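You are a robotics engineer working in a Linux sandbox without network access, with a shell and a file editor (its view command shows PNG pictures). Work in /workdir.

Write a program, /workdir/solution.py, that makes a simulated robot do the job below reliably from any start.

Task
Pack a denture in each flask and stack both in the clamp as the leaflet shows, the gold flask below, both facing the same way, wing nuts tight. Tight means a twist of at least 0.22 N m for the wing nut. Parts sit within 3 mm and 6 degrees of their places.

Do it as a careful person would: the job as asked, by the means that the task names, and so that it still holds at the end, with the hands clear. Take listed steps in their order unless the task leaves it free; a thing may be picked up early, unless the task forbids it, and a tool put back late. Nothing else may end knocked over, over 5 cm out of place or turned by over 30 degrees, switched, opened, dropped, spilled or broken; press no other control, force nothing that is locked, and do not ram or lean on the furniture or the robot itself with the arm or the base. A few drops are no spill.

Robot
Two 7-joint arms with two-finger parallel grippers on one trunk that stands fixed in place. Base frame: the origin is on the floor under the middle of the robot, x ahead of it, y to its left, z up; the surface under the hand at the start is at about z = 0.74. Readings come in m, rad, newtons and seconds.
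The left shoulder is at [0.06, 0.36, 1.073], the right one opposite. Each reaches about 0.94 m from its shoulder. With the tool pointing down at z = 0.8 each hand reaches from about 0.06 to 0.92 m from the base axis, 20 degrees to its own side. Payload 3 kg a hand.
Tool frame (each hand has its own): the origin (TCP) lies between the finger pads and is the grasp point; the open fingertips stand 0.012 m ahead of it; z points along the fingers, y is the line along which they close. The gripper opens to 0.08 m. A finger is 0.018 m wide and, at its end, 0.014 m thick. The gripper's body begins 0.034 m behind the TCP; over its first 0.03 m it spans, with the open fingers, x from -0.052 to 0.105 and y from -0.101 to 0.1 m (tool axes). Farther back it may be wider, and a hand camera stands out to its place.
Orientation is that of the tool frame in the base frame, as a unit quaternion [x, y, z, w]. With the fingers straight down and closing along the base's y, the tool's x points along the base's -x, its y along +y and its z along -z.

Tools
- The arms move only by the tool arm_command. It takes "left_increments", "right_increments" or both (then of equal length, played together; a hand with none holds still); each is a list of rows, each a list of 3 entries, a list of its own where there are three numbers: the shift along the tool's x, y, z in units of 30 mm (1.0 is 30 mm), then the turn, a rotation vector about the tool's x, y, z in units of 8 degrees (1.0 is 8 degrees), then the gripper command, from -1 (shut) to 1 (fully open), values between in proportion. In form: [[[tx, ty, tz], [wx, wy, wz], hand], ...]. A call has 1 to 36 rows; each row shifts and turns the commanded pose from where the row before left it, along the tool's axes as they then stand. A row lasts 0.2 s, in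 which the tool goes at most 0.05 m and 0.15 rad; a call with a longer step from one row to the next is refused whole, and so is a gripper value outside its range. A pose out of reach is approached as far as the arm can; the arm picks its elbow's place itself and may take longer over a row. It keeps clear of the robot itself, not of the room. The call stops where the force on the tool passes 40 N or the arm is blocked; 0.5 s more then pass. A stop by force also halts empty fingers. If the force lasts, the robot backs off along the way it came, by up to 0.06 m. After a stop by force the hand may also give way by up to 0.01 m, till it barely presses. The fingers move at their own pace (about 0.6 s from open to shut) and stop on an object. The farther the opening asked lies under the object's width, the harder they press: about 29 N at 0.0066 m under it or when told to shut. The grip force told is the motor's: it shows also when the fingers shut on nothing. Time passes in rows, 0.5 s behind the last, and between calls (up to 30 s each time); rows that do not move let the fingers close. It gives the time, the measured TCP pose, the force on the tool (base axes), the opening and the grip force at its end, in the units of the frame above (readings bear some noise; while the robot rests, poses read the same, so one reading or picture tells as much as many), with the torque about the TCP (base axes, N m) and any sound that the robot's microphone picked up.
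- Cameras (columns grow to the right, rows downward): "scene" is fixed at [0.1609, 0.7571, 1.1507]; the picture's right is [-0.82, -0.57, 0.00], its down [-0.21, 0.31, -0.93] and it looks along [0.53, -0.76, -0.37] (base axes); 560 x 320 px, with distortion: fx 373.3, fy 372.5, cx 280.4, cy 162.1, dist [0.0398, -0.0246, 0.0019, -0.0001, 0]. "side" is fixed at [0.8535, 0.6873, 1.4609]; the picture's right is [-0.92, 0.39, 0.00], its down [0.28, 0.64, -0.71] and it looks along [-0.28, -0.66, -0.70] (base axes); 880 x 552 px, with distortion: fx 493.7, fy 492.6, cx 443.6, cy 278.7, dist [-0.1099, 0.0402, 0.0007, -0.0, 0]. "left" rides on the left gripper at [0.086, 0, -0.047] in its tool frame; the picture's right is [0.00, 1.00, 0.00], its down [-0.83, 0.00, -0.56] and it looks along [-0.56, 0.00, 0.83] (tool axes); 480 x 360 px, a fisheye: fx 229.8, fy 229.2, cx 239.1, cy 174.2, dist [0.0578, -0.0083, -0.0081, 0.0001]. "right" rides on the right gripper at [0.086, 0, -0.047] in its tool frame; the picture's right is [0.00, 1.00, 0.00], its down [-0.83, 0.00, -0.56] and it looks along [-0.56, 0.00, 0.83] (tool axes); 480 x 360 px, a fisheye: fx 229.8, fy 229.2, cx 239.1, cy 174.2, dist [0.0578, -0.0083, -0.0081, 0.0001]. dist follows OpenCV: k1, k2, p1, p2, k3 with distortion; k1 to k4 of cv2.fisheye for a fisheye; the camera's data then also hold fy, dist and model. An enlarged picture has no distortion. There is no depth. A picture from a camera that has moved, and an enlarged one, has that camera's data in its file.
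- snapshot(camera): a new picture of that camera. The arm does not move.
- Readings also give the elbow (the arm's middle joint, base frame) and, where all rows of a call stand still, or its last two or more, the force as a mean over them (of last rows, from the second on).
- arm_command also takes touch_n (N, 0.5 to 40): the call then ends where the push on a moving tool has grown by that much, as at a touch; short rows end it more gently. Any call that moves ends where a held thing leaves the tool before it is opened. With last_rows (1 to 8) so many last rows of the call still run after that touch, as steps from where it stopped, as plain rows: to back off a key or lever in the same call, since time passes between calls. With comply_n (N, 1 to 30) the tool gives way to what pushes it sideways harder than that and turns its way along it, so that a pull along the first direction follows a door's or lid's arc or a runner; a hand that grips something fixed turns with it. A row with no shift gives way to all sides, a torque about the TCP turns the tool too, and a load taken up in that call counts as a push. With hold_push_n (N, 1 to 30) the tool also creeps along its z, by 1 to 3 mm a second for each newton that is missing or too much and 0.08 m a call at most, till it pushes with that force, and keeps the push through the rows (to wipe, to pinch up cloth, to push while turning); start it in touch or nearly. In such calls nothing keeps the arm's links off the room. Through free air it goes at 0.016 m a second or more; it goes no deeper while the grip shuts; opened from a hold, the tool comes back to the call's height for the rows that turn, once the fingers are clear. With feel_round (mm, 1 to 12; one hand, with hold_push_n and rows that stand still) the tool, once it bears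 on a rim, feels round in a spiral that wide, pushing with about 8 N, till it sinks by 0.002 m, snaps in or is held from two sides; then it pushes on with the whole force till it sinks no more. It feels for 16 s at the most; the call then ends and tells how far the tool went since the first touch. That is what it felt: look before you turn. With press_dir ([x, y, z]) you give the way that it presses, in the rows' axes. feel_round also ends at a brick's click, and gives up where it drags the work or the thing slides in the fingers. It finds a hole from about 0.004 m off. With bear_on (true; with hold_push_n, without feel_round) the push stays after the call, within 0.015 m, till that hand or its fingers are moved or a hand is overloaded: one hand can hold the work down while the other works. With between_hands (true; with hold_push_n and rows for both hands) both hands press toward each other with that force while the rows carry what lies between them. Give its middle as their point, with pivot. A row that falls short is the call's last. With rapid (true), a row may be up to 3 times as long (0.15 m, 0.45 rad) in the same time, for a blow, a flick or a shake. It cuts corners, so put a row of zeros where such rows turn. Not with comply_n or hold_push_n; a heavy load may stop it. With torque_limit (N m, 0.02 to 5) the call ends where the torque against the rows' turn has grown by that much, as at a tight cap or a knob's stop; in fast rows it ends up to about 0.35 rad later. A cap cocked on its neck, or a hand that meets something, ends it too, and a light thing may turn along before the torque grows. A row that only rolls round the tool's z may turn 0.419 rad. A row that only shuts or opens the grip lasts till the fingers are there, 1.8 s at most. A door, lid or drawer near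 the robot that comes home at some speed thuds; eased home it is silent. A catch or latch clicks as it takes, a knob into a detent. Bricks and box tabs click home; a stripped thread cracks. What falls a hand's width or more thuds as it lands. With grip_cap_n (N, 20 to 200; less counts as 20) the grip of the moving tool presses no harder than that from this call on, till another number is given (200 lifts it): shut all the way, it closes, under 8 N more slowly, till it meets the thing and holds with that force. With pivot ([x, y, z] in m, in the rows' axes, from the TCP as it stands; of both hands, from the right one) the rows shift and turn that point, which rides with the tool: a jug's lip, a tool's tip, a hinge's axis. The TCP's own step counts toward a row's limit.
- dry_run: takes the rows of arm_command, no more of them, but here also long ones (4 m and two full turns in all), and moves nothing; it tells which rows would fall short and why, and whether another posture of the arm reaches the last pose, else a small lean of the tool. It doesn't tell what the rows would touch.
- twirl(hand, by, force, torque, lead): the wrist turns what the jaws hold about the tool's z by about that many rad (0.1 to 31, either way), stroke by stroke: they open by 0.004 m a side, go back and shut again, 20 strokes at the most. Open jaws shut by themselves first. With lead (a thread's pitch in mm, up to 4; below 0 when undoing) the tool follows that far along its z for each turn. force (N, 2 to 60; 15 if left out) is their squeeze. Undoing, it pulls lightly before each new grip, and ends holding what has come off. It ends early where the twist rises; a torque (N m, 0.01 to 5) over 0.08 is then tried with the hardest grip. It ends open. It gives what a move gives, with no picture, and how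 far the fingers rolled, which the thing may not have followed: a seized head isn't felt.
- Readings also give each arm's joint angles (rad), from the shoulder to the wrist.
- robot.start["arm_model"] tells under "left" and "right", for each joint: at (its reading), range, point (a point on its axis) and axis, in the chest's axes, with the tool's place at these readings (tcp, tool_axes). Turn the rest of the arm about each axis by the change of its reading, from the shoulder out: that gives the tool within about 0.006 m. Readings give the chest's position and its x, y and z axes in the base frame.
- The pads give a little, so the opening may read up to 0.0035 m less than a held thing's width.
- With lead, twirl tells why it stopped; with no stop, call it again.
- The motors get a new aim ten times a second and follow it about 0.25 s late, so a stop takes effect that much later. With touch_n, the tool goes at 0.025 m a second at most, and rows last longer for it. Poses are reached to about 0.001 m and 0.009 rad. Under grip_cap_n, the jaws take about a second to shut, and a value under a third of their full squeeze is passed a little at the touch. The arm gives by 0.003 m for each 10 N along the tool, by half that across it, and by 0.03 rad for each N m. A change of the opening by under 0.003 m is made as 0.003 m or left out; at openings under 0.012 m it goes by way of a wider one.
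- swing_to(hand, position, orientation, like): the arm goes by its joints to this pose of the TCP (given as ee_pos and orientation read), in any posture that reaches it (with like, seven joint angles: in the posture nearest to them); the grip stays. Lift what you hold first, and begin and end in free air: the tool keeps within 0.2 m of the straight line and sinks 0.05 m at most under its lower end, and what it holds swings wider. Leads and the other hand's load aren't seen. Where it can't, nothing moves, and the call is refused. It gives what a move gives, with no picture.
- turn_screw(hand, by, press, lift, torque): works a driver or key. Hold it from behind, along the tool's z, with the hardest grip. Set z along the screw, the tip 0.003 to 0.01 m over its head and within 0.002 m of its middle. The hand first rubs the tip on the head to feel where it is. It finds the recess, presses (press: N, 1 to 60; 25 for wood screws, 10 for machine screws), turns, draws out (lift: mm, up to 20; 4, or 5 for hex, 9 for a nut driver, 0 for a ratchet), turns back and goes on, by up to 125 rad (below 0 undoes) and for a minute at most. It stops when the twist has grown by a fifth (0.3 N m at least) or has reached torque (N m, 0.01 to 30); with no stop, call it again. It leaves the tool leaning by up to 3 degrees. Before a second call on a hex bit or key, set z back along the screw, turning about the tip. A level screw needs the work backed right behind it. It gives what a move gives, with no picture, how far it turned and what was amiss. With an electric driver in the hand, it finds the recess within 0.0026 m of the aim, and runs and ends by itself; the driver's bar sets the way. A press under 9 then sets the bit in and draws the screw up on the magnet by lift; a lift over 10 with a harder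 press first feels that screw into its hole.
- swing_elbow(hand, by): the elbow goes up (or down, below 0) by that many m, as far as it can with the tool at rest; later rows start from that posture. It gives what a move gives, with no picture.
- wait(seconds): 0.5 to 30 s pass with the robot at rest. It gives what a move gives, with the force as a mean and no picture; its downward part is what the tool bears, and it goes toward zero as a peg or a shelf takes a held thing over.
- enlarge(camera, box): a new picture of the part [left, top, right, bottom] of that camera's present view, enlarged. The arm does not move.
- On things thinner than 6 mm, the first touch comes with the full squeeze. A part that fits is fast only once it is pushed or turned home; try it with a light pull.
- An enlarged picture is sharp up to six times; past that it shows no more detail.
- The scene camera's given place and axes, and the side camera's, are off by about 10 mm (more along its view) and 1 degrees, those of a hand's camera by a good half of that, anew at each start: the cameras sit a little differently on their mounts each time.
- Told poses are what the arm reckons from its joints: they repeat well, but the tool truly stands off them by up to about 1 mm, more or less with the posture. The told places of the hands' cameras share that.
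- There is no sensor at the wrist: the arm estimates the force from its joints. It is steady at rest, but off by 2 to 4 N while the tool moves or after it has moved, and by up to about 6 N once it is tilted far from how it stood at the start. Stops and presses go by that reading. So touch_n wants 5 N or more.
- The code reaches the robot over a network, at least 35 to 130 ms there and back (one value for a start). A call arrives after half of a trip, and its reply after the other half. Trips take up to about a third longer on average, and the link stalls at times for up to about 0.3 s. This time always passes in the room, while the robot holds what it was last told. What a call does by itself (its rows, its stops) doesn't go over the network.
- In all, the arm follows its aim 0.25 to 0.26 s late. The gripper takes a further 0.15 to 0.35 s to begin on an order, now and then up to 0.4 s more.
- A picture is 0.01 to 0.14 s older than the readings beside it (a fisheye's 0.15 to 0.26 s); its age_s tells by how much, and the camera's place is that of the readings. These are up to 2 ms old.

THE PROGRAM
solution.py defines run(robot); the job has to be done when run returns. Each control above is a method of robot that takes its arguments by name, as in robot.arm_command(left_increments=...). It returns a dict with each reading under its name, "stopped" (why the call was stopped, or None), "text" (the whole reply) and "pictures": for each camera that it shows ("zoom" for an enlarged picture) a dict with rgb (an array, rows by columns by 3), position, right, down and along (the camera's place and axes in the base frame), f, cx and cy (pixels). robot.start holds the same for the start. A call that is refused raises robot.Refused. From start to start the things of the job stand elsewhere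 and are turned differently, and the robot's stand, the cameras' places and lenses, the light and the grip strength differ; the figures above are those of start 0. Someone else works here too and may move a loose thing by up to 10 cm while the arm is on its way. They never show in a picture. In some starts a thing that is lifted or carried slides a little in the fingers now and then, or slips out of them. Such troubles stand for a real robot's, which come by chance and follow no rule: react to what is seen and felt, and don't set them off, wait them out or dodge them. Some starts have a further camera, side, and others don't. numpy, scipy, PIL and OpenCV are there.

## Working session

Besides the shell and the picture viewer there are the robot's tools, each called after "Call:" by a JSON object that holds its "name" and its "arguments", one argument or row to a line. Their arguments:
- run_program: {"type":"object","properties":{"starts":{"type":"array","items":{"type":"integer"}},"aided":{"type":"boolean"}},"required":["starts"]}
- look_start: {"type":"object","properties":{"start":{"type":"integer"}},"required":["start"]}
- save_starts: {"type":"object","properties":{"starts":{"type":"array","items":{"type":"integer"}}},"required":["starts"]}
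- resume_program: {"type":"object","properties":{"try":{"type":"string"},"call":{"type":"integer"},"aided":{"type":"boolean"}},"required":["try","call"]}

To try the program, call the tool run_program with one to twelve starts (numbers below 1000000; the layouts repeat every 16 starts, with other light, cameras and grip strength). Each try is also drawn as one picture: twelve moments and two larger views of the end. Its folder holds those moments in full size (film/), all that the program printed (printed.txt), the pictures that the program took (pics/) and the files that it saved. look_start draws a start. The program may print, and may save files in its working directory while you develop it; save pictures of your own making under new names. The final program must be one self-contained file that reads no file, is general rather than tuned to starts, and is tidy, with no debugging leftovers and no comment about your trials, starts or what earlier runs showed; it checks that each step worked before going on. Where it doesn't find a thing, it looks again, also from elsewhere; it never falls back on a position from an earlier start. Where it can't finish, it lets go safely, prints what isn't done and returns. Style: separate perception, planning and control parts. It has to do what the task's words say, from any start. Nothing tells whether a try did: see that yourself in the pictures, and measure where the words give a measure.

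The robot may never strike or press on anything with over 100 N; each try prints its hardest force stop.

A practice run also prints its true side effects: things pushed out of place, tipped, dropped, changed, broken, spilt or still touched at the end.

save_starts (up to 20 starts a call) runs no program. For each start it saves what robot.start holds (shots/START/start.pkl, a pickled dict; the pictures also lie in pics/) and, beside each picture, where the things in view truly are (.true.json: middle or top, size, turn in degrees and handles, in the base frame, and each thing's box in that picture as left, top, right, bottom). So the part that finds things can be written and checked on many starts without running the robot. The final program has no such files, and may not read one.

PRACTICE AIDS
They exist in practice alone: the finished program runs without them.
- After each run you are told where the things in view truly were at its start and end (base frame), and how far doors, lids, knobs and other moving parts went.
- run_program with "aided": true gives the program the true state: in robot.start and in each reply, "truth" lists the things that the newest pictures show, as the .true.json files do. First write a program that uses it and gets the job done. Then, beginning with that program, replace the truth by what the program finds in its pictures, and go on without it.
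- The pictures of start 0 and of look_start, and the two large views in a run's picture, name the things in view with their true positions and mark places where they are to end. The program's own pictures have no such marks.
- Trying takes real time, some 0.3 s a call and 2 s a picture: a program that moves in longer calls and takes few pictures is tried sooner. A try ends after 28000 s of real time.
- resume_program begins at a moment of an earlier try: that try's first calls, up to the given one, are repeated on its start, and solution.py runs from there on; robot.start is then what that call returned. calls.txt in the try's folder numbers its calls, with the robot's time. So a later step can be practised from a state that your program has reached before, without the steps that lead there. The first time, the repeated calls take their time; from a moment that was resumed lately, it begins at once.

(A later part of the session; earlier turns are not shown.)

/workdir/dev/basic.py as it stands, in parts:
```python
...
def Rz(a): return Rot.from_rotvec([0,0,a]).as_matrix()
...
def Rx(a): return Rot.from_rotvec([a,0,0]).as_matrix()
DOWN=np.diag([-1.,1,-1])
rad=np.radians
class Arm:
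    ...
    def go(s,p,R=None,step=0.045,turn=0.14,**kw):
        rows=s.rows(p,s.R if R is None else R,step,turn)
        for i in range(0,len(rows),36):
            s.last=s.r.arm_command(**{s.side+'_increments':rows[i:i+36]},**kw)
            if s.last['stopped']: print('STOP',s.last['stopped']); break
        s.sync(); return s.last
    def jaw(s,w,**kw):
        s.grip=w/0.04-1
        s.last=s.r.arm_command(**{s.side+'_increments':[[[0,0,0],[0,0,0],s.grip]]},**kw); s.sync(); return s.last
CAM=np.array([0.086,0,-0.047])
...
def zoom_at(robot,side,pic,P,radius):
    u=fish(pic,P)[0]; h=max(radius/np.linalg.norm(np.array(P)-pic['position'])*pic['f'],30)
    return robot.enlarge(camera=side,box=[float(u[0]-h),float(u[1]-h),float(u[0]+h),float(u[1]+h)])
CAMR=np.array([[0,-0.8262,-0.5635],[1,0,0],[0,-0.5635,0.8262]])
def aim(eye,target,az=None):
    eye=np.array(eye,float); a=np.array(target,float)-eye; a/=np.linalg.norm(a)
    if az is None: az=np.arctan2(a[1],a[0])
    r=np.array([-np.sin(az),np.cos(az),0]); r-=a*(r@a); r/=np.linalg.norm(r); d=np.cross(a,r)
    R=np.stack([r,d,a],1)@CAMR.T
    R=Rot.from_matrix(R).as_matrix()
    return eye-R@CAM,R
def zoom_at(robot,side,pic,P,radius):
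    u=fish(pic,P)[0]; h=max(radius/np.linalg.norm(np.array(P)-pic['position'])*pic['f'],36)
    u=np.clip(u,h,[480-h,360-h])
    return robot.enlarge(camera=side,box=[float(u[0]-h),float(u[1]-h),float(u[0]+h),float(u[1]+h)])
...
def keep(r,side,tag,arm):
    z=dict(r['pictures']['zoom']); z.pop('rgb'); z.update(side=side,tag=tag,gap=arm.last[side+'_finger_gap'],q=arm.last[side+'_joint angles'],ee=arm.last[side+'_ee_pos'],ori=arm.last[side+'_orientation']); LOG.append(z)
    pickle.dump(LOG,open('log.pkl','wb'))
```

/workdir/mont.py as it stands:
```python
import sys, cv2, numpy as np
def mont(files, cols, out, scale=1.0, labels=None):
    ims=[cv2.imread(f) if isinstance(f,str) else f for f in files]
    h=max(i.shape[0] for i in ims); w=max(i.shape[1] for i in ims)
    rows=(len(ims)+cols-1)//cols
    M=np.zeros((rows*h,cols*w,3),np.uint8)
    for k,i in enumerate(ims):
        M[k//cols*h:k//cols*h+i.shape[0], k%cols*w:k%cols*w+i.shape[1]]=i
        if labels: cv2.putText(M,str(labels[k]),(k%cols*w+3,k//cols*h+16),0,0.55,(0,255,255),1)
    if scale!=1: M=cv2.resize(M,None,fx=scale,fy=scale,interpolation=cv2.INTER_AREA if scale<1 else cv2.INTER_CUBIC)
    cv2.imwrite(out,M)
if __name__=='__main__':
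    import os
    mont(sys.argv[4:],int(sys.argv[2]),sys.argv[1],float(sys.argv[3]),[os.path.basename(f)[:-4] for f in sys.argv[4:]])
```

```bash
cd /workdir
cat dev/basic.py > solution.py; cat >> solution.py <<'E'
def run(robot):
    L=Arm(robot,'left'); R=Arm(robot,'right')
    T={}
    for t in robot.start['truth']: T.setdefault(t['name'],t)
    def shot(a,p,r,tag):
        a.go(a.p)
        pic=dict(robot.start['pictures'][a.side]); M=a.R@CAMR
        pic.update(position=a.p+a.R@CAM,right=M[:,0],down=M[:,1],along=M[:,2])
        keep(zoom_at(robot,a.side,pic,p,r),a.side,tag,a)
    R.go(*aim([0.42,-0.12,1.12],[0.42,0.2,1.2]))
    G={'gold flask bottom':(0.039,0.769,0.03),'gold flask top':(0.039,0.7825,0.025),'gold flask lid':(0,0.765,0.035),'plaster mould':(0,0.775,0.065),'upper denture':(0,0.755,0.07),'knock-out disc':(0,0.757,0.03)}
    for n,(gy,gz,w) in G.items():
        c=np.array(T[n]['centre']); yaw=rad(T[n]['yaw']); r=T[n]['size'][0]*0.62
        L.go([L.p[0],0.3,1.0],DOWN)
        for psi,d,z in ((0,0.075,0.90),(0,-0.05,0.84),(-70,-0.04,0.87)):
            M=Rz(rad(psi)); p=c+M@[d,0,0]; p[2]=z; p[1]=max(p[1],0.24); p[0]=min(p[0],0.8)
            L.go(p,M@DOWN); shot(L,c,r,n)
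        psi=(yaw+np.pi/2)%np.pi-np.pi/2
        if 'denture' in n: psi-=np.pi/2
        g=c+Rz(yaw)@[0,gy,0]; g[2]=gz; Rg=Rz(psi)@DOWN
        L.grip=w/0.04-1
        L.go(g+[0,0,0.06],Rg); L.go(g+[0,0,0.015],Rg); L.go(g,Rg,touch_n=8)
        r_=L.jaw(0); print(n,L.p,r_['left_finger_gap'],r_['left_grip_force'],r_['left_force'])
        rel=L.R.T@(c-L.p)
        L.go(g+[0,0,0.05],Rg); shot(L,L.p+L.R@rel,r,n+' held')
        print([t for t in L.last['truth'] if t['name']==n][0],L.last['left_force'],L.last['left_ft_torque'])
        L.go([min(g[0],0.75),g[1],1.05],Rg); L.go([0.42,0.13,1.14],DOWN)
        shot(R,L.p+L.R@rel,r,n+' side')
        print([t for t in L.last['truth'] if t['name']==n][0])
        for a in (-45,-90):
            L.go([0.42,0.13,1.14],Rx(rad(a))@DOWN); shot(R,L.p+L.R@rel,r,n+' under')
        L.go([0.42,0.13,1.14],DOWN)
        L.go([min(g[0],0.75),g[1],1.05],Rg); L.go(g+[0,0,0.015],Rg); L.go(g,Rg,touch_n=8); L.jaw(w); L.go(g+[0,0,0.08],Rg); L.jaw(0.08)
E
```

```text
(no output)
```

Call:
{"name": "run_program", "arguments": {
  "starts": [0],
  "aided": true
}}

```text
start 0: the program ran to its end; ended at 248 s after 205 calls; force stops 0; side effects: none; picture: runs/006_start0/film.png
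truly, at the start (base frame, m): flask clamp middle [0.586, 0.057, 0.843], turned 84.0 degrees; gold flask bottom middle [0.439, 0.233, 0.756], turned 153.0 degrees; knock-out disc middle [0.812, 0.337, 0.747], turned 4.0 degrees; plaster mould middle [0.502, 0.373, 0.754], turned 21.0 degrees; upper denture middle [0.774, 0.228, 0.748], turned -136.0 degrees; gold flask top middle [0.657, 0.233, 0.758], turned -95.0 degrees; gold flask lid middle [0.688, 0.35, 0.749], turned -92.0 degrees; silver flask bottom middle [0.442, -0.052, 0.756], turned -81.0 degrees; knock-out disc middle [0.76, -0.261, 0.747], turned -63.0 degrees; plaster mould middle [0.478, -0.219, 0.754], turned -45.0 degrees; upper denture middle [0.78, -0.113, 0.748], turned -83.0 degrees; silver flask top middle [0.689, -0.121, 0.758], turned -85.0 degrees; silver flask lid middle [0.649, -0.299, 0.749], turned 94.0 degrees; pressure bar middle [0.689, 0.084, 0.746], turned -91.0 degrees; red spring middle [0.775, 0.136, 0.761], turned -177.0 degrees; thick washer middle [0.735, 0.051, 0.743], turned -135.0 degrees
truly, at the end (base frame, m): flask clamp middle [0.586, 0.057, 0.843], turned 84.0 degrees; gold flask bottom middle [0.425, 0.175, 0.756], turned 155.0 degrees; knock-out disc middle [0.809, 0.341, 0.747], turned 4.0 degrees; plaster mould middle [0.502, 0.372, 0.754], turned 21.0 degrees; upper denture middle [0.775, 0.226, 0.748], turned -136.0 degrees; gold flask top middle [0.657, 0.233, 0.758], turned -95.0 degrees; gold flask lid middle [0.687, 0.35, 0.749], turned -92.0 degrees; silver flask bottom middle [0.442, -0.052, 0.756], turned -81.0 degrees; knock-out disc middle [0.76, -0.261, 0.747], turned -63.0 degrees; plaster mould middle [0.478, -0.219, 0.754], turned -45.0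 degrees; upper denture middle [0.78, -0.113, 0.748], turned -83.0 degrees; silver flask top middle [0.689, -0.121, 0.758], turned -85.0 degrees; silver flask lid middle [0.649, -0.299, 0.749], turned 94.0 degrees; pressure bar middle [0.689, 0.084, 0.746], turned -91.0 degrees; red spring middle [0.775, 0.136, 0.761], turned -177.0 degrees; thick washer middle [0.735, 0.051, 0.743], turned -135.0 degrees
0]
{'name': 'gold flask top', 'centre': [0.657, 0.233, 0.808], 'size': [0.092, 0.084, 0.036], 'yaw': -95.0, 'tilt': 1, 'foot_top_z': [0.789, 0.826]} [-0.8, 1.1, -1.5] [-0.19, -0.1, -0.06]
{'name': 'gold flask top', 'centre': [0.419, 0.166, 1.11], 'size': [0.092, 0.084, 0.036], 'yaw': -180.0, 'tilt': 4, 'foot_top_z': [1.089, 1.131]}
STOP stopped in row 1 (left hand): the force on the tool changed by as much as was asked; the commanded pose now lies on the row's line, as far along as the tool got
gold flask lid [0.6875 0.3497 0.7642] 0.0143 28.6 [-0.3, 1.6, -0.2]
{'name': 'gold flask lid', 'centre': [0.687, 0.35, 0.8], 'size': [0.092, 0.084, 0.019], 'yaw': -92.0, 'tilt': 0, 'foot_top_z': [0.79, 0.81]} [-0.6, 1.4, -2.5] [-0.27, 0.04, -0.11]
{'name': 'gold flask lid', 'centre': [0.419, 0.131, 1.125], 'size': [0.092, 0.084, 0.019], 'yaw': 180.0, 'tilt': 1, 'foot_top_z': [1.115, 1.136]}
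plaster mould [0.5022 0.3737 0.7748] 0.0444 29.4 [-0.2, 1.4, 0.9]
{'name': 'plaster mould', 'centre': [0.502, 0.372, 0.804], 'size': [0.078, 0.07, 0.028], 'yaw': 21.0, 'tilt': 0, 'foot_top_z': [0.79, 0.818]} [-0.2, 1.9, -1.1] [-0.29, -0.08, -0.01]
{'name': 'plaster mould', 'centre': [0.42, 0.13, 1.12], 'size': [0.078, 0.07, 0.028], 'yaw': 0.0, 'tilt': 0, 'foot_top_z': [1.106, 1.133]}
STOP stopped in row 1 (left hand): the force on the tool changed by as much as was asked; the commanded pose now lies on the row's line, as far along as the tool got
upper denture [0.7736 0.2279 0.7542] 0.055 29.1 [-0.4, 1.6, 0.4]
{'name': 'upper denture', 'centre': [0.774, 0.229, 0.799], 'size': [0.058, 0.052, 0.017], 'yaw': -136.0, 'tilt': 0, 'foot_top_z': [0.791, 0.808]} [-0.8, 0.3, -1.6] [-0.15, 0.08, -0.08]
{'name': 'upper denture', 'centre': [0.421, 0.13, 1.134], 'size': [0.058, 0.052, 0.017], 'yaw': -91.0, 'tilt': 0, 'foot_top_z': [1.125, 1.142]}
knock-out disc [0.8119 0.3371 0.7571] 0.0108 29.3 [-0.5, 2.3, 0.2]
STOP stopped in row 2 (left hand): the held thing left the tool; the commanded pose is now the measured one
{'name': 'knock-out disc', 'centre': [0.809, 0.341, 0.747], 'size': [0.04, 0.04, 0.014], 'yaw': 4.0, 'tilt': 0, 'foot_top_z': [0.74, 0.754]} [-0.4, 1.7, -0.9] [-0.34, 0.0, 0.0]
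{'name': 'knock-out disc', 'centre': [0.809, 0.341, 0.747], 'size': [0.04, 0.04, 0.014], 'yaw': 4.0, 'tilt': 0, 'foot_top_z': [0.74, 0.754]}
STOP stopped in row 1 (left hand): the force on the tool changed by as much as was asked; the commanded pose now lies on the row's line, as far along as the tool got
```

```bash
cd /workdir; cat runs/006*/printed.txt | cut -c1-250; python3 -c "
from mont import *
import glob
fs=sorted(glob.glob('runs/006_start0/pics/*zoom.png'))
print(len(fs))
ims=[(255*(cv2.imread(f)[::-1,::-1]/255.)**0.7).astype(np.uint8) for i,f in enumerate(fs) if i%7>=3]
mont(ims[:12],4,'tmp/a.png',0.9)
mont(ims[12:],4,'tmp/b.png',0.8)
"
```

```text
STOP stopped in row 11 (right hand): the arm was blocked (forearm on something outside); the commanded pose is now the measured one
STOP stopped in row 1 (left hand): the force on the tool changed by as much as was asked; the commanded pose now lies on the row's line, as far along as the tool got
gold flask bottom [0.4209 0.1984 0.7863] 0.0 22.6 [0.2, 1.4, -0.8]
{'name': 'gold flask bottom', 'centre': [0.424, 0.175, 0.756], 'size': [0.092, 0.084, 0.033], 'yaw': 155.0, 'tilt': 0, 'foot_top_z': [0.74, 0.773]} [-0.3, 0.1, -1.0] [-0.03, 0.0, 0.08]
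{'name': 'gold flask bottom', 'centre': [0.424, 0.175, 0.756], 'size': [0.092, 0.084, 0.033], 'yaw': 155.0, 'tilt': 0, 'foot_top_z': [0.74, 0.773]}
STOP stopped in row 1 (left hand): the force on the tool changed by as much as was asked; the commanded pose now lies on the row's line, as far along as the tool got
gold flask top [0.6962 0.2296 0.7822] 0.006 28.5 [-0.9, 1.8, 0.0]
{'name': 'gold flask top', 'centre': [0.657, 0.233, 0.808], 'size': [0.092, 0.084, 0.036], 'yaw': -95.0, 'tilt': 1, 'foot_top_z': [0.789, 0.826]} [-0.8, 1.1, -1.5] [-0.19, -0.1, -0.06]
{'name': 'gold flask top', 'centre': [0.419, 0.166, 1.11], 'size': [0.092, 0.084, 0.036], 'yaw': -180.0, 'tilt': 4, 'foot_top_z': [1.089, 1.131]}
STOP stopped in row 1 (left hand): the force on the tool changed by as much as was asked; the commanded pose now lies on the row's line, as far along as the tool got
gold flask lid [0.6875 0.3497 0.7642] 0.0143 28.6 [-0.3, 1.6, -0.2]
{'name': 'gold flask lid', 'centre': [0.687, 0.35, 0.8], 'size': [0.092, 0.084, 0.019], 'yaw': -92.0, 'tilt': 0, 'foot_top_z': [0.79, 0.81]} [-0.6, 1.4, -2.5] [-0.27, 0.04, -0.11]
{'name': 'gold flask lid', 'centre': [0.419, 0.131, 1.125], 'size': [0.092, 0.084, 0.019], 'yaw': 180.0, 'tilt': 1, 'foot_top_z': [1.115, 1.136]}
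plaster mould [0.5022 0.3737 0.7748] 0.0444 29.4 [-0.2, 1.4, 0.9]
{'name': 'plaster mould', 'centre': [0.502, 0.372, 0.804], 'size': [0.078, 0.07, 0.028], 'yaw': 21.0, 'tilt': 0, 'foot_top_z': [0.79, 0.818]} [-0.2, 1.9, -1.1] [-0.29, -0.08, -0.01]
{'name': 'plaster mould', 'centre': [0.42, 0.13, 1.12], 'size': [0.078, 0.07, 0.028], 'yaw': 0.0, 'tilt': 0, 'foot_top_z': [1.106, 1.133]}
STOP stopped in row 1 (left hand): the force on the tool changed by as much as was asked; the commanded pose now lies on the row's line, as far along as the tool got
upper denture [0.7736 0.2279 0.7542] 0.055 29.1 [-0.4, 1.6, 0.4]
{'name': 'upper denture', 'centre': [0.774, 0.229, 0.799], 'size': [0.058, 0.052, 0.017], 'yaw': -136.0, 'tilt': 0, 'foot_top_z': [0.791, 0.808]} [-0.8, 0.3, -1.6] [-0.15, 0.08, -0.08]
{'name': 'upper denture', 'centre': [0.421, 0.13, 1.134], 'size': [0.058, 0.052, 0.017], 'yaw': -91.0, 'tilt': 0, 'foot_top_z': [1.125, 1.142]}
knock-out disc [0.8119 0.3371 0.7571] 0.0108 29.3 [-0.5, 2.3, 0.2]
STOP stopped in row 2 (left hand): the held thing left the tool; the commanded pose is now the measured one
{'name': 'knock-out disc', 'centre': [0.809, 0.341, 0.747], 'size': [0.04, 0.04, 0.014], 'yaw': 4.0, 'tilt': 0, 'foot_top_z': [0.74, 0.754]} [-0.4, 1.7, -0.9] [-0.34, 0.0, 0.0]
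{'name': 'knock-out disc', 'centre': [0.809, 0.341, 0.747], 'size': [0.04, 0.04, 0.014], 'yaw': 4.0, 'tilt': 0, 'foot_top_z': [0.74, 0.754]}
STOP stopped in row 1 (left hand): the force on the tool changed by as much as was asked; the commanded pose now lies on the row's line, as far along as the tool got
42
```

View /workdir/tmp/a.png

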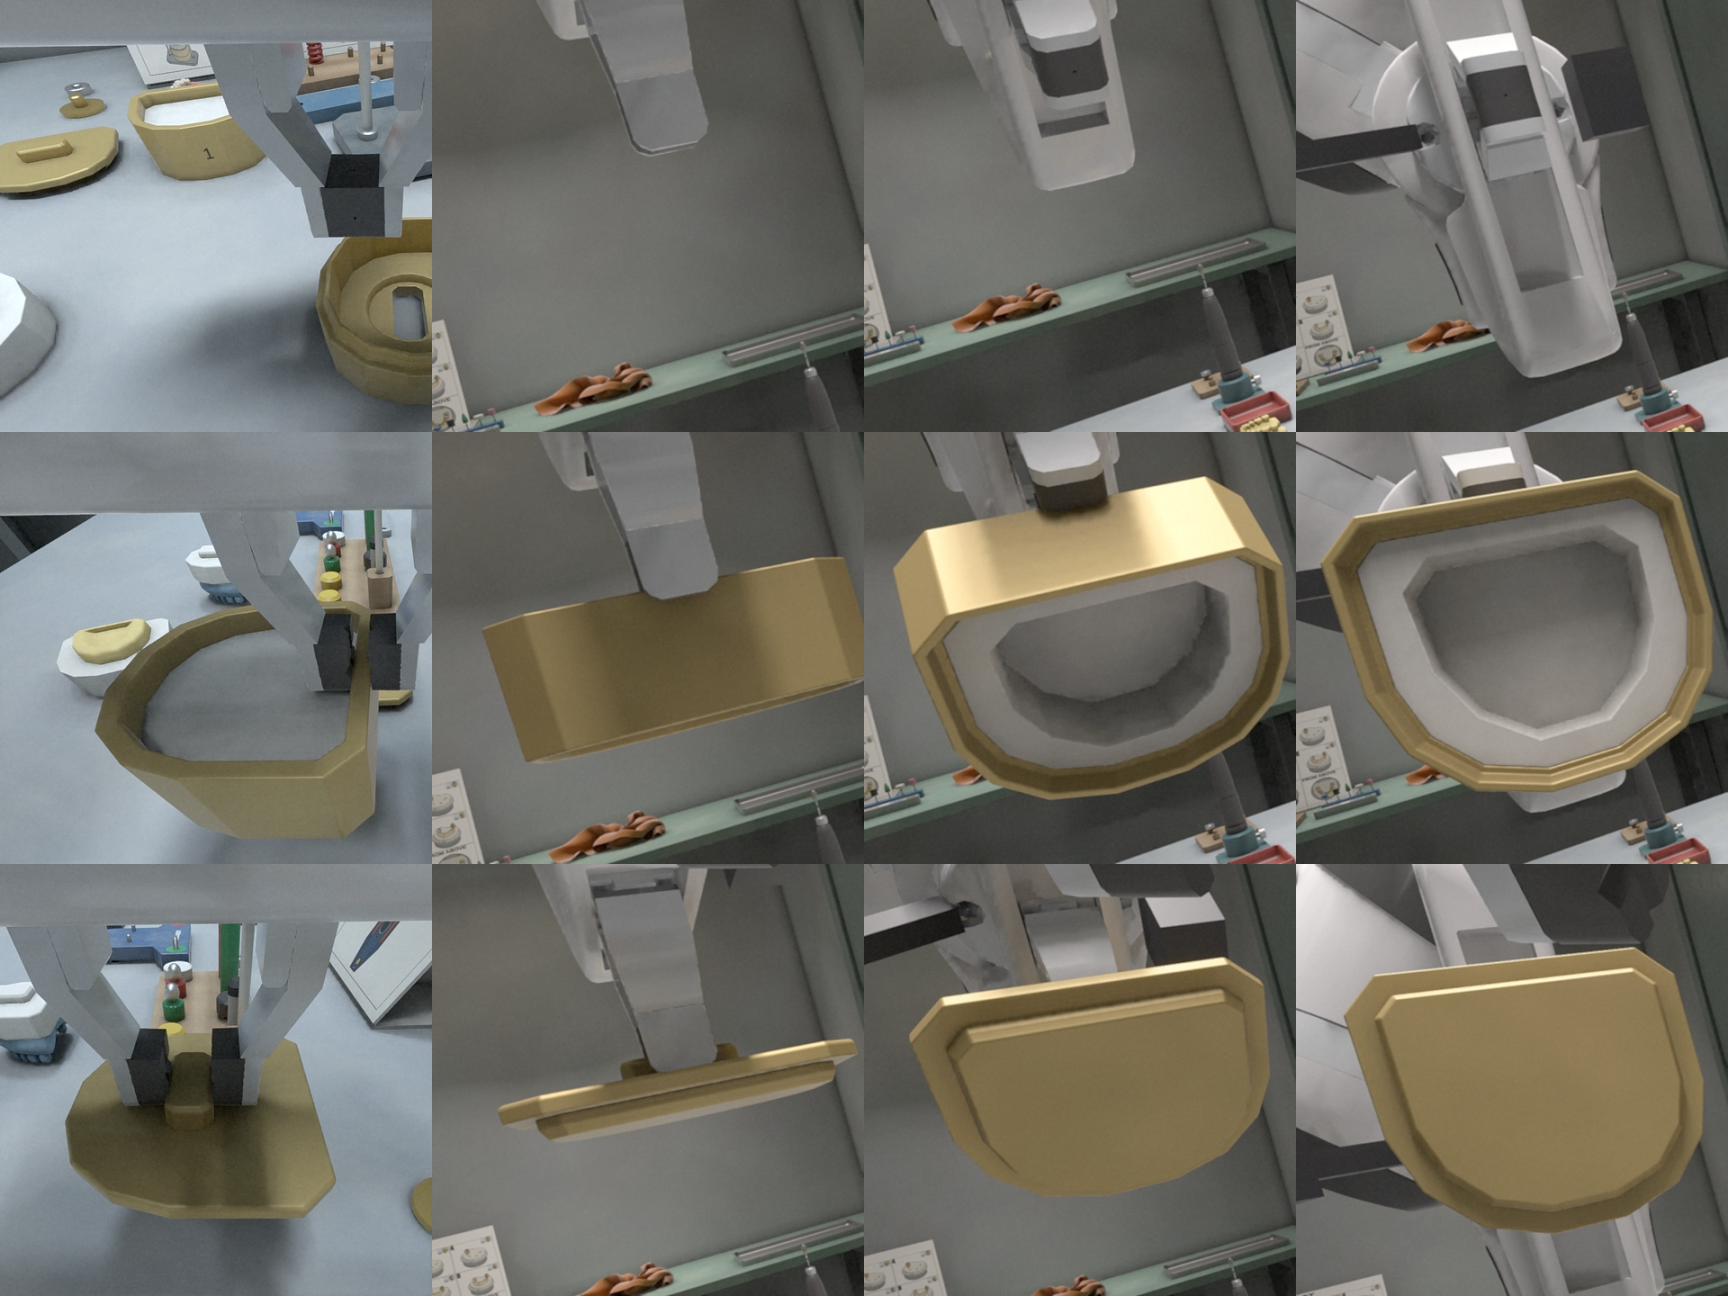

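View /workdir/tmp/b.png

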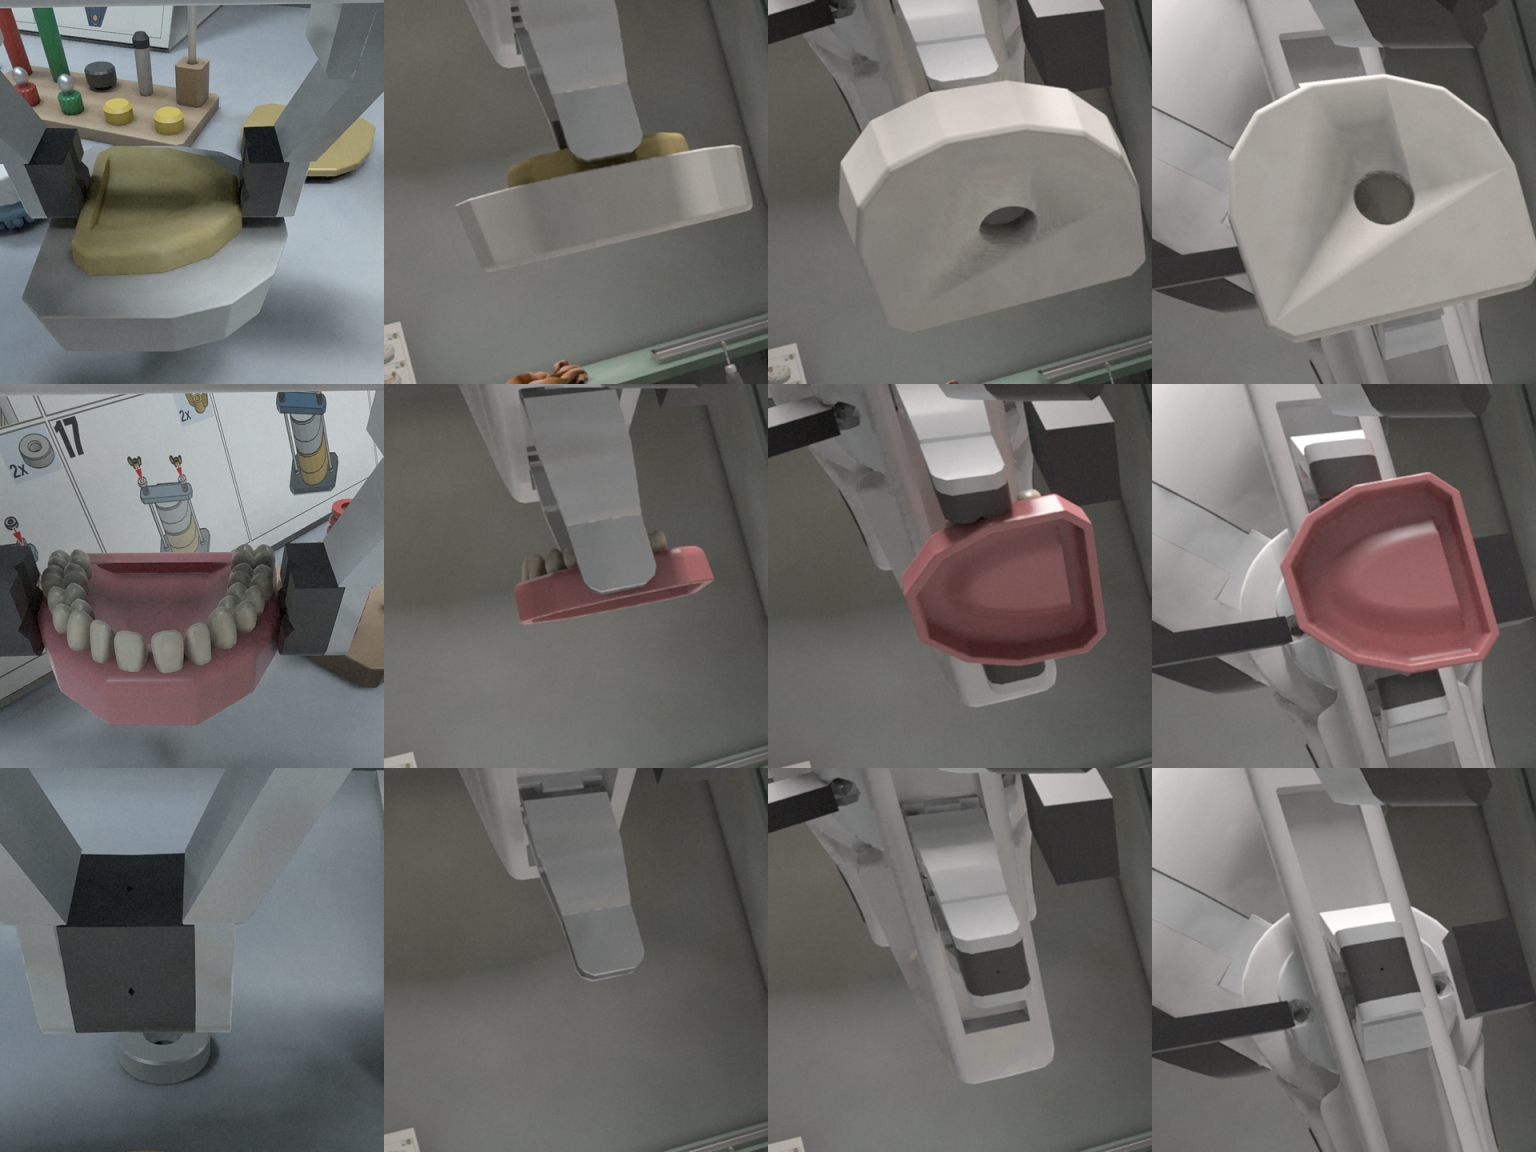

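```bash
cd /workdir
mkdir -p src; cat > src/00_head.py <<'E'
"""Pack two denture flasks, stack them in the clamp and tighten the wing nuts.

Sections: geometry, shapes, perception, planning, control, and the job itself.
Poses are 4 x 4 matrices in metres; shapes are drawn in millimetres.
"""

import itertools
from dataclasses import dataclass, field
from functools import cached_property

import cv2
import numpy as np
from scipy.spatial import cKDTree
from scipy.spatial.transform import Rotation

MM = 0.001
DEG = np.pi / 180
TABLE_Z = 0.74
SIDES = ("left", "right")


# =============================================================================
# Geometry
# =============================================================================

def shift(x=0.0, y=0.0, z=0.0):
    pose = np.eye(4)
    pose[:3, 3] = x, y, z
    return pose


def turn(x=0.0, y=0.0, z=0.0):
    """The pose that turns by the rotation vector (x, y, z)."""
    pose = np.eye(4)
    pose[:3, :3] = cv2.Rodrigues(np.array([x, y, z], float))[0]
    return pose


def pose_of(rotation, position):
    pose = shift(*position)
    pose[:3, :3] = rotation
    return pose


def inverse(pose):
    return pose_of(pose[:3, :3].T, -pose[:3, :3].T @ pose[:3, 3])


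def apply(pose, points):
    return np.asarray(points) @ pose[:3, :3].T + pose[:3, 3]


def unit(vectors):
    return vectors / (np.linalg.norm(vectors, axis=-1, keepdims=True) + 1e-15)


def wrap(angle, period=2 * np.pi):
    return (angle + period / 2) % period - period / 2


def yaw_of(pose):
    return np.arctan2(pose[1, 0] - pose[0, 1], pose[0, 0] + pose[1, 1])


def tilt_of(pose):
    return np.arccos(np.clip(pose[2, 2], -1, 1))


def turn_between(first, second):
    """The rotation vector, in outer axes, that takes one pose to another."""
    return Rotation.from_matrix(second[:3, :3] @ first[:3, :3].T).as_rotvec()


def distance(first, second):
    return np.linalg.norm(first[:3, 3] - second[:3, 3])


def nudged(pose, move=(0, 0, 0), spin=(0, 0, 0)):
    """A pose moved, and turned about its own origin, both in outer axes."""
    return pose_of(turn(*spin)[:3, :3] @ pose[:3, :3], pose[:3, 3] + move)


def blend(first, second, share):
    return nudged(first, share * (second[:3, 3] - first[:3, 3]), share * turn_between(first, second))


def levelled(pose):
    return shift(*pose[:3, 3]) @ turn(z=yaw_of(pose))


E
cat > src/10_mesh.py <<'E'
# =============================================================================
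# Shapes
# =============================================================================

def mirrored(half):
    """An anticlockwise outline from its half with positive x, listed by growing y."""
    half = np.array(half, float)
    return np.vstack([half, half[::-1] * [-1, 1]])


def clipped_box(length, width, corner):
    x, y = length / 2, width / 2
    return mirrored([(x - corner, -y), (x, corner - y), (x, y - corner), (x - corner, y)])


def circle(radius, x=0.0, y=0.0, count=24):
    angles = np.arange(count) * 2 * np.pi / count
    radius *= 1 + (np.pi / count) ** 2 / 3
    return np.stack([x + radius * np.cos(angles), y + radius * np.sin(angles)], 1)


def inset(outline, amount):
    """An outline with each side moved inward by the amount."""
    after = unit(np.roll(outline, -1, 0) - outline) @ [[0, 1], [-1, 0]]
    before = np.roll(after, 1, 0)
    return outline + amount * (after + before) / (1 + (after * before).sum(1, keepdims=True))


def skin(rings, caps=(True, True)):
    """The faces that join rings of corners, each ring to the next."""
    faces = [np.array([low[i - 1], low[i], high[i], high[i - 1]])
             for low, high in zip(rings, rings[1:]) for i in range(len(low))]
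    return faces + [rings[0][::-1]] * caps[0] + [rings[-1]] * caps[1]


def loft(outline, profile, caps=(True, True)):
    """The faces swept by an outline along a profile of (inset, height) pairs."""
    return skin([np.c_[inset(outline, amount), np.full(len(outline), z)] for amount, z in profile], caps)


class Mesh:
    """A faceted body: triangles that hide things, and edges that show in pictures."""

    def __init__(self, faces):
        faces = [np.asarray(face) * MM for face in faces]
        self.triangles = np.array([face[[0, i, i + 1]] for face in faces for i in range(1, len(face) - 1)])
        edges = {}
        for face in faces:
            following = np.roll(face, -1, 0)
            normal = unit(np.cross(face, following).sum(0))
            for ends in zip(face, following):
                key = frozenset(tuple(np.round(end, 7)) for end in ends)
                edges.setdefault(key, [ends]).append(normal)
        self.ends = np.array([edge[0] for edge in edges.values()])
        self.normals = np.array([(edge[1], edge[-1]) for edge in edges.values()])
        self.bend = np.array([np.arccos(np.clip(edge[1] @ edge[2], -1, 1)) if len(edge) > 2 else np.pi / 2
                              for edge in edges.values()])
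        corners = self.ends.reshape(-1, 3)
        self.corners = np.unique(np.round(corners, 5), axis=0)
        self.middle = (corners.min(0) + corners.max(0)) / 2
        self.radius = np.linalg.norm(corners - self.middle, axis=1).max()

    def edge_points(self, eye, spacing):
        """Points on the edges that face the eye: place, direction, and whether on a contour."""
        facing = np.einsum("ekj,ej->ek", self.normals, eye - self.ends.mean(1)) > 0
        contour = facing[:, 0] != facing[:, 1]
        shown = contour | (facing.any(1) & (self.bend > 25 * DEG))
        starts, spans = self.ends[shown, 0], self.ends[shown, 1] - self.ends[shown, 0]
        lengths = np.linalg.norm(spans, axis=1)
        reach = np.cumsum(lengths)
        along = np.arange(spacing / 2, reach[-1], spacing)
        edge = np.searchsorted(reach, along)
        share = 1 - (reach[edge] - along) / lengths[edge]
        return starts[edge] + spans[edge] * share[:, None], unit(spans)[edge], contour[shown][edge]


E
cat > src/20_vision.py <<'E'
# =============================================================================
# Perception
# =============================================================================

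EDGE_BINS = 12


def direction_bins(normals):
    return np.round(np.arctan2(normals[..., 1], normals[..., 0]) / np.pi * EDGE_BINS).astype(int) % EDGE_BINS


def nearness_maps(places, normals, size, reach):
    """For each edge direction, a map that falls from 1 on such an edge to 0 at the reach."""
    columns, rows = np.round(places).astype(int).T
    inside = (columns >= 0) & (columns < size[1]) & (rows >= 0) & (rows < size[0])
    angles = np.arctan2(normals[:, 1], normals[:, 0])
    maps = np.empty((EDGE_BINS, *size), np.float32)
    for index in range(EDGE_BINS):
        alike = inside & (abs(wrap(angles - index * np.pi / EDGE_BINS, np.pi)) < np.pi / EDGE_BINS)
        blank = np.ones(size, np.uint8)
        blank[rows[alike], columns[alike]] = 0
        maps[index] = 1 - np.minimum(cv2.distanceTransform(blank, cv2.DIST_L2, 3) / reach, 1) ** 2
    return maps


def edge_keys(places, normals, scale):
    """Edge points as vectors whose distance weighs both place and direction."""
    x, y = normals.T
    return np.c_[places, scale * (x * x - y * y), scale * 2 * x * y]


def hidden(points, triangles):
    """Which points, seen from the origin, lie behind one of the triangles."""
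    a, b, c = triangles.transpose(1, 0, 2)
    sides = np.stack([np.cross(b, c), np.cross(c, a), np.cross(a, b)])
    volumes = (sides[0] * a).sum(1)
    solid = abs(volumes) > 1e-12
    shares = (sides[:, solid] / volumes[solid, None]).astype(np.float32) @ points.T.astype(np.float32)
    behind = shares.sum(0) > 1 + 0.3 * MM / np.linalg.norm(points, axis=1)
    return ((shares.min(0) > 0) & behind).any(0)


class Picture:
    """A pinhole picture, its camera's pose, and the triangles known to block its view."""

    def __init__(self, rgb, focal, centre, pose, blockers=None):
        self.rgb, self.focal, self.centre, self.pose = rgb, focal, np.array(centre), pose
        self.blockers = np.zeros((0, 3, 3)) if blockers is None else blockers
        self.size = rgb.shape[:2]

    @property
    def eye(self):
        return self.pose[:3, 3]

    def project(self, points):
        local = apply(inverse(self.pose), points)
        return self.focal * local[..., :2] / np.maximum(local[..., 2:], 1e-3) + self.centre

    def project_edges(self, points, directions):
        pixels = self.project(points)
        return pixels, unit(self.project(points + 0.1 * MM * directions) - pixels) @ [[0, 1], [-1, 0]]

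    def rays(self, pixels):
        return np.c_[(pixels - self.centre) / self.focal, np.ones(len(pixels))] @ self.pose[:3, :3].T

    def on_level(self, pixels, z):
        rays = self.rays(pixels)
        return self.eye + rays * ((z - self.eye[2]) / np.minimum(rays[:, 2:], -1e-3))

    def contains(self, pixels, border=3):
        return ((pixels > border) & (pixels < np.array(self.size[::-1]) - 1 - border)).all(-1)

    def scale_at(self, point):
        """Pixels per metre at a point."""
        return self.focal / max(apply(inverse(self.pose), point)[2], 0.01)

    @cached_property
    def edges(self):
        """Sub-pixel edge points: places, normals and weights."""
        image = cv2.GaussianBlur(np.sqrt(self.rgb.astype(np.float32) + 12), (0, 0), 0.9)
        grey = image.mean(2, keepdims=True)
        image = np.dstack([grey, cv2.GaussianBlur(image - grey, (0, 0), 0.8) * 0.7])
        gx, gy = cv2.Scharr(image, -1, 1, 0) / 32, cv2.Scharr(image, -1, 0, 1) / 32
        xx, yy, xy = (gx * gx).sum(2), (gy * gy).sum(2), (gx * gy).sum(2)
        strength = np.sqrt(np.hypot(xx - yy, 2 * xy))
        floor = max(3.0 * np.quantile(strength, 0.4), 0.03)
        strongest = cv2.dilate(strength, np.ones((9, 9), np.uint8))
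        rows, columns = np.nonzero(strength > np.maximum(floor, 0.18 * strongest))
        slant, level = (cv2.GaussianBlur(part, (0, 0), 0.8)[rows, columns] for part in (2 * xy, xx - yy))
        angles = np.arctan2(slant, level) / 2
        normals = np.stack([np.cos(angles), np.sin(angles)], 1).astype(float)
        places = np.stack([columns, rows], 1).astype(float)
        here = strength[rows, columns]
        before, after = (map_coordinates(strength, (places + step * normals).T[::-1], order=1) for step in (-1, 1))
        ridge = (here > before) & (here >= after) & (2 * here - before - after > 0.1 * here) & self.contains(places)
        offset = (after - before)[ridge] / (2 * (2 * here - before - after)[ridge])
        weights = np.clip(here[ridge] / floor - 0.7, 0, 2) / 2 * np.sqrt(here / strongest[rows, columns])[ridge]
        return places[ridge] + offset[:, None] * normals[ridge], normals[ridge], weights

    @cached_property
    def edge_tree(self):
        return cKDTree(edge_keys(*self.edges[:2], 2.5))

    @cached_property
    def edge_maps(self):
        """Nearness to edges, at half size."""
        return nearness_maps(self.edges[0] / 2, self.edges[1], (self.size[0] // 2, self.size[1] // 2), 2.5)

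    def visible(self, points, triangles):
        """Which points lie in the picture and behind neither the triangles nor the blockers."""
        to_camera = inverse(self.pose)
        shown = self.contains(self.project(points))
        if shown.any():
            triangles = np.concatenate([triangles, self.blockers])
            pixels, corners = self.project(points[shown]), self.project(triangles)
            near = ((corners.max(1) >= pixels.min(0)) & (corners.min(1) <= pixels.max(0))).all(1)
            shown[shown] = ~hidden(apply(to_camera, points[shown]), apply(to_camera, triangles[near]))
        return shown

    def visible_edges(self, mesh, pose, spacing=3.0):
        """The edge points of a mesh, in its own frame, that this picture can show."""
        step = min(spacing / self.scale_at(apply(pose, mesh.middle)), mesh.radius / 8)
        points, directions, contour = mesh.edge_points(apply(inverse(pose), self.eye), step)
        shown = self.visible(apply(pose, points), apply(pose, mesh.triangles))
        return points[shown], directions[shown], contour[shown]


@dataclass
class Fit:
    """A pose and the share of the mesh's visible edges that the pictures confirm there."""
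    pose: np.ndarray
    score: float


def edge_equations(picture, outline, pose, reach):
    """Linearised distances from picture edges to the nearest model edges: matrix, gaps, weights."""
    points, directions = apply(pose, outline[0]), outline[1] @ pose[:3, :3].T
    if len(points) < 5:
        return np.zeros((0, 6)), np.zeros(0), np.zeros(0)
    pixels, normals = picture.project_edges(points, directions)
    places, seen_normals, weights = picture.edges
    near = ((places > pixels.min(0) - reach) & (places < pixels.max(0) + reach)).all(1)
    tree = cKDTree(edge_keys(pixels, normals, reach + 2))
    apart, nearest = tree.query(edge_keys(places[near], seen_normals[near], reach + 2),
                                distance_upper_bound=np.hypot(reach, 2.0))
    found = np.isfinite(apart)
    nearest = nearest[found]
    points, pixels, normals = points[nearest], pixels[nearest], normals[nearest]
    gaps = ((places[near][found] - pixels) * normals).sum(1)
    depths = (points - picture.eye) @ picture.pose[:3, 2]
    slopes = np.c_[normals * picture.focal, -(normals * (pixels - picture.centre)).sum(1)] / depths[:, None]
    slopes = slopes @ picture.pose[:3, :3].T
    matrix = np.c_[slopes, np.cross(points - pose[:3, 3], slopes)]
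    return matrix, gaps, weights[near][found] * np.maximum(1 - (gaps / reach) ** 2, 0) ** 2


def edge_score(pictures, outlines, pose):
    confirmed, total = 0.0, 5.0
    for picture, (points, directions, contour) in zip(pictures, outlines):
        if len(points):
            pixels, normals = picture.project_edges(apply(pose, points), directions @ pose[:3, :3].T)
            apart = picture.edge_tree.query(edge_keys(pixels, normals, 2.5), distance_upper_bound=3.0)[0]
            weights = np.where(contour, 1.0, 0.4)
            confirmed += weights @ np.clip((2.6 - apart) / 1.2, 0, 1)
            total += weights.sum()
    return confirmed / total


def refine(mesh, pictures, pose, doubt, prior=None, reaches=(6, 4, 3, 2)):
    """Settle a mesh on the pictures' edges. Doubt is the spread of the prior pose: 3 shifts, 3 turns."""
    prior = pose if prior is None else prior
    stiffness = np.diag(1 / np.asarray(doubt, float) ** 2)
    outlines, outlined_at = None, None
    for reach in reaches:
        if outlines is None or np.linalg.norm(turn_between(outlined_at, pose)) > 2 * DEG \
                or distance(outlined_at, pose) > 1 * MM:
            outlines, outlined_at = [picture.visible_edges(mesh, pose) for picture in pictures], pose
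        for _ in range(5):
            normal = stiffness.copy()
            pull = stiffness @ np.r_[prior[:3, 3] - pose[:3, 3], turn_between(pose, prior)]
            for picture, outline in zip(pictures, outlines):
                matrix, gaps, weights = edge_equations(picture, outline, pose, reach)
                normal += 0.1 * (matrix.T * weights) @ matrix
                pull += 0.1 * (matrix.T * weights) @ gaps
            step = np.linalg.solve(normal, pull)
            pose = nudged(pose, step[:3], step[3:])
            if np.linalg.norm(step[:3]) + mesh.radius * np.linalg.norm(step[3:]) < 0.02 * MM:
                break
    return Fit(pose, edge_score(pictures, outlines, pose))


def slide(mesh, picture, pose, span, across):
    """Slide a mesh by up to the span, square to the direction across, to where it matches best."""
    points, directions, contour = picture.visible_edges(mesh, pose, spacing=8.0)
    if len(points) < 8:
        return Fit(pose, 0.0)
    pixels, normals = picture.project_edges(apply(pose, points), directions @ pose[:3, :3].T)
    middle = apply(pose, mesh.middle)
    reach = int(min(span * picture.scale_at(middle) / 2 + 1, 120))
    height, width = picture.edge_maps.shape[1:]
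    votes = np.zeros((2 * reach + 1, 2 * reach + 1), np.float32)
    weights = np.where(contour, 1.0, 0.4).astype(np.float32)
    for (left, top), index, weight in zip(np.round(pixels / 2).astype(int) - reach, direction_bins(normals), weights):
        patch = picture.edge_maps[index, max(top, 0):top + len(votes), max(left, 0):left + len(votes)]
        votes[max(-top, 0):height - top, max(-left, 0):width - left] += weight * patch
    row, column = np.unravel_index(votes.argmax(), votes.shape)
    ray = picture.rays(picture.project(middle[None]) + 2 * np.array([column - reach, row - reach]))[0]
    moved = picture.eye + ray * ((middle - picture.eye) @ across) / (ray @ across)
    return Fit(nudged(pose, moved - middle), votes.max() / (weights.sum() + 3))


def locate(mesh, pictures, guesses, span, doubt, across=(0, 0, 1), tries=3):
    """The best fit of a mesh that can be reached from any of the guessed poses."""
    rough = sorted((slide(mesh, pictures[0], guess, span, np.array(across)) for guess in guesses),
                   key=lambda fit: -fit.score)
    return max((refine(mesh, pictures, fit.pose, doubt) for fit in rough[:tries]), key=lambda fit: fit.score)


E
sed -i 's/^from scipy.spatial import cKDTree/from scipy.ndimage import map_coordinates\nfrom scipy.spatial import cKDTree/' src/00_head.py
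cat > build.sh <<'E'
#!/bin/bash
cd /workdir; cat src/*.py > lib.py
E
chmod +x build.sh; ./build.sh
cat > dv.py <<'E'
from lib import *
import pickle,glob,json,time
from mont import mont
np.set_printoptions(precision=3,suppress=True,linewidth=200)
def told(z): return pose_of(Rotation.from_matrix(np.stack([z['right'],z['down'],z['along']],1)).as_matrix(),z['position'])
def load(run):
    d=glob.glob(f'/workdir/runs/{run:03d}_*')[0]
    L=pickle.load(open(d+'/log.pkl','rb')); fs=sorted(glob.glob(d+'/pics/*zoom.png'),key=lambda f:int(f.split('/')[-1].split('_')[0]))
    out=[]
    for z,f in zip(L,fs):
        p=Picture(cv2.imread(f)[:,:,::-1].copy(),z['f'],(z['cx'],z['cy']),told(z)); p.z=z; p.told=told(z); out.append(p)
    return out
def draw(p,items=(),edges=False,k=2,gamma=0.75):
    im=cv2.resize((255*(p.rgb[:,:,::-1]/255.)**gamma).astype(np.uint8),None,fx=k,fy=k,interpolation=cv2.INTER_CUBIC)
    if edges:
        for (x,y),w in zip(p.edges[0],p.edges[2]): im[int((y+.5)*k),int((x+.5)*k)]=(255,int(255*(1-w)),0)
    for mesh,pose in items:
        pts,_,c=p.visible_edges(mesh,pose)
        for (x,y),cc in zip(p.project(apply(pose,pts)),c):
            X,Y=int((x+.5)*k),int((y+.5)*k); im[Y-(k>1):Y+1,X-(k>1):X+1]=(0,0,255) if cc else (0,200,0)
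    return im
def ortho(p,pose,half,res=0.2):
    n=int(2*half/res); g=(np.arange(n)-n/2+.5)*res*MM; X,Y=np.meshgrid(g,-g)
    uv=p.project(apply(pose,np.dstack([X,Y,0*X]))).astype(np.float32)
    im=cv2.remap(p.rgb[:,:,::-1].copy(),uv[...,0],uv[...,1],cv2.INTER_CUBIC)
    im=(255*(im/255.)**0.75).astype(np.uint8)
    for a in range(-int(half//10)*10,int(half)+1,10):
        for b in range(-int(half//10)*10,int(half)+1,10):
            cv2.drawMarker(im,(int(n/2+a/res),int(n/2-b/res)),(0,0,255),cv2.MARKER_CROSS,9 if a==0 and b==0 else 3)
    return im
E
python3 - <<'E'
from dv import *
P=load(6)
T=[(0.439,0.233,0.773,153),(0.657,0.233,0.776,-95),(0.688,0.35,0.752,-92),(0.502,0.373,0.761,21),(0.774,0.228,0.749,-136)]
ims=[ortho(P[7*i],shift(*t[:3])@turn(z=t[3]*DEG),55,0.25) for i,t in enumerate(T)]
t=time.time();P[0].edges;print(time.time()-t)
ims.append(draw(P[1],edges=True,k=1)[20:460,20:460])
mont(ims,3,'tmp/a.png')
E
```

```text
0.032279014587402344
```

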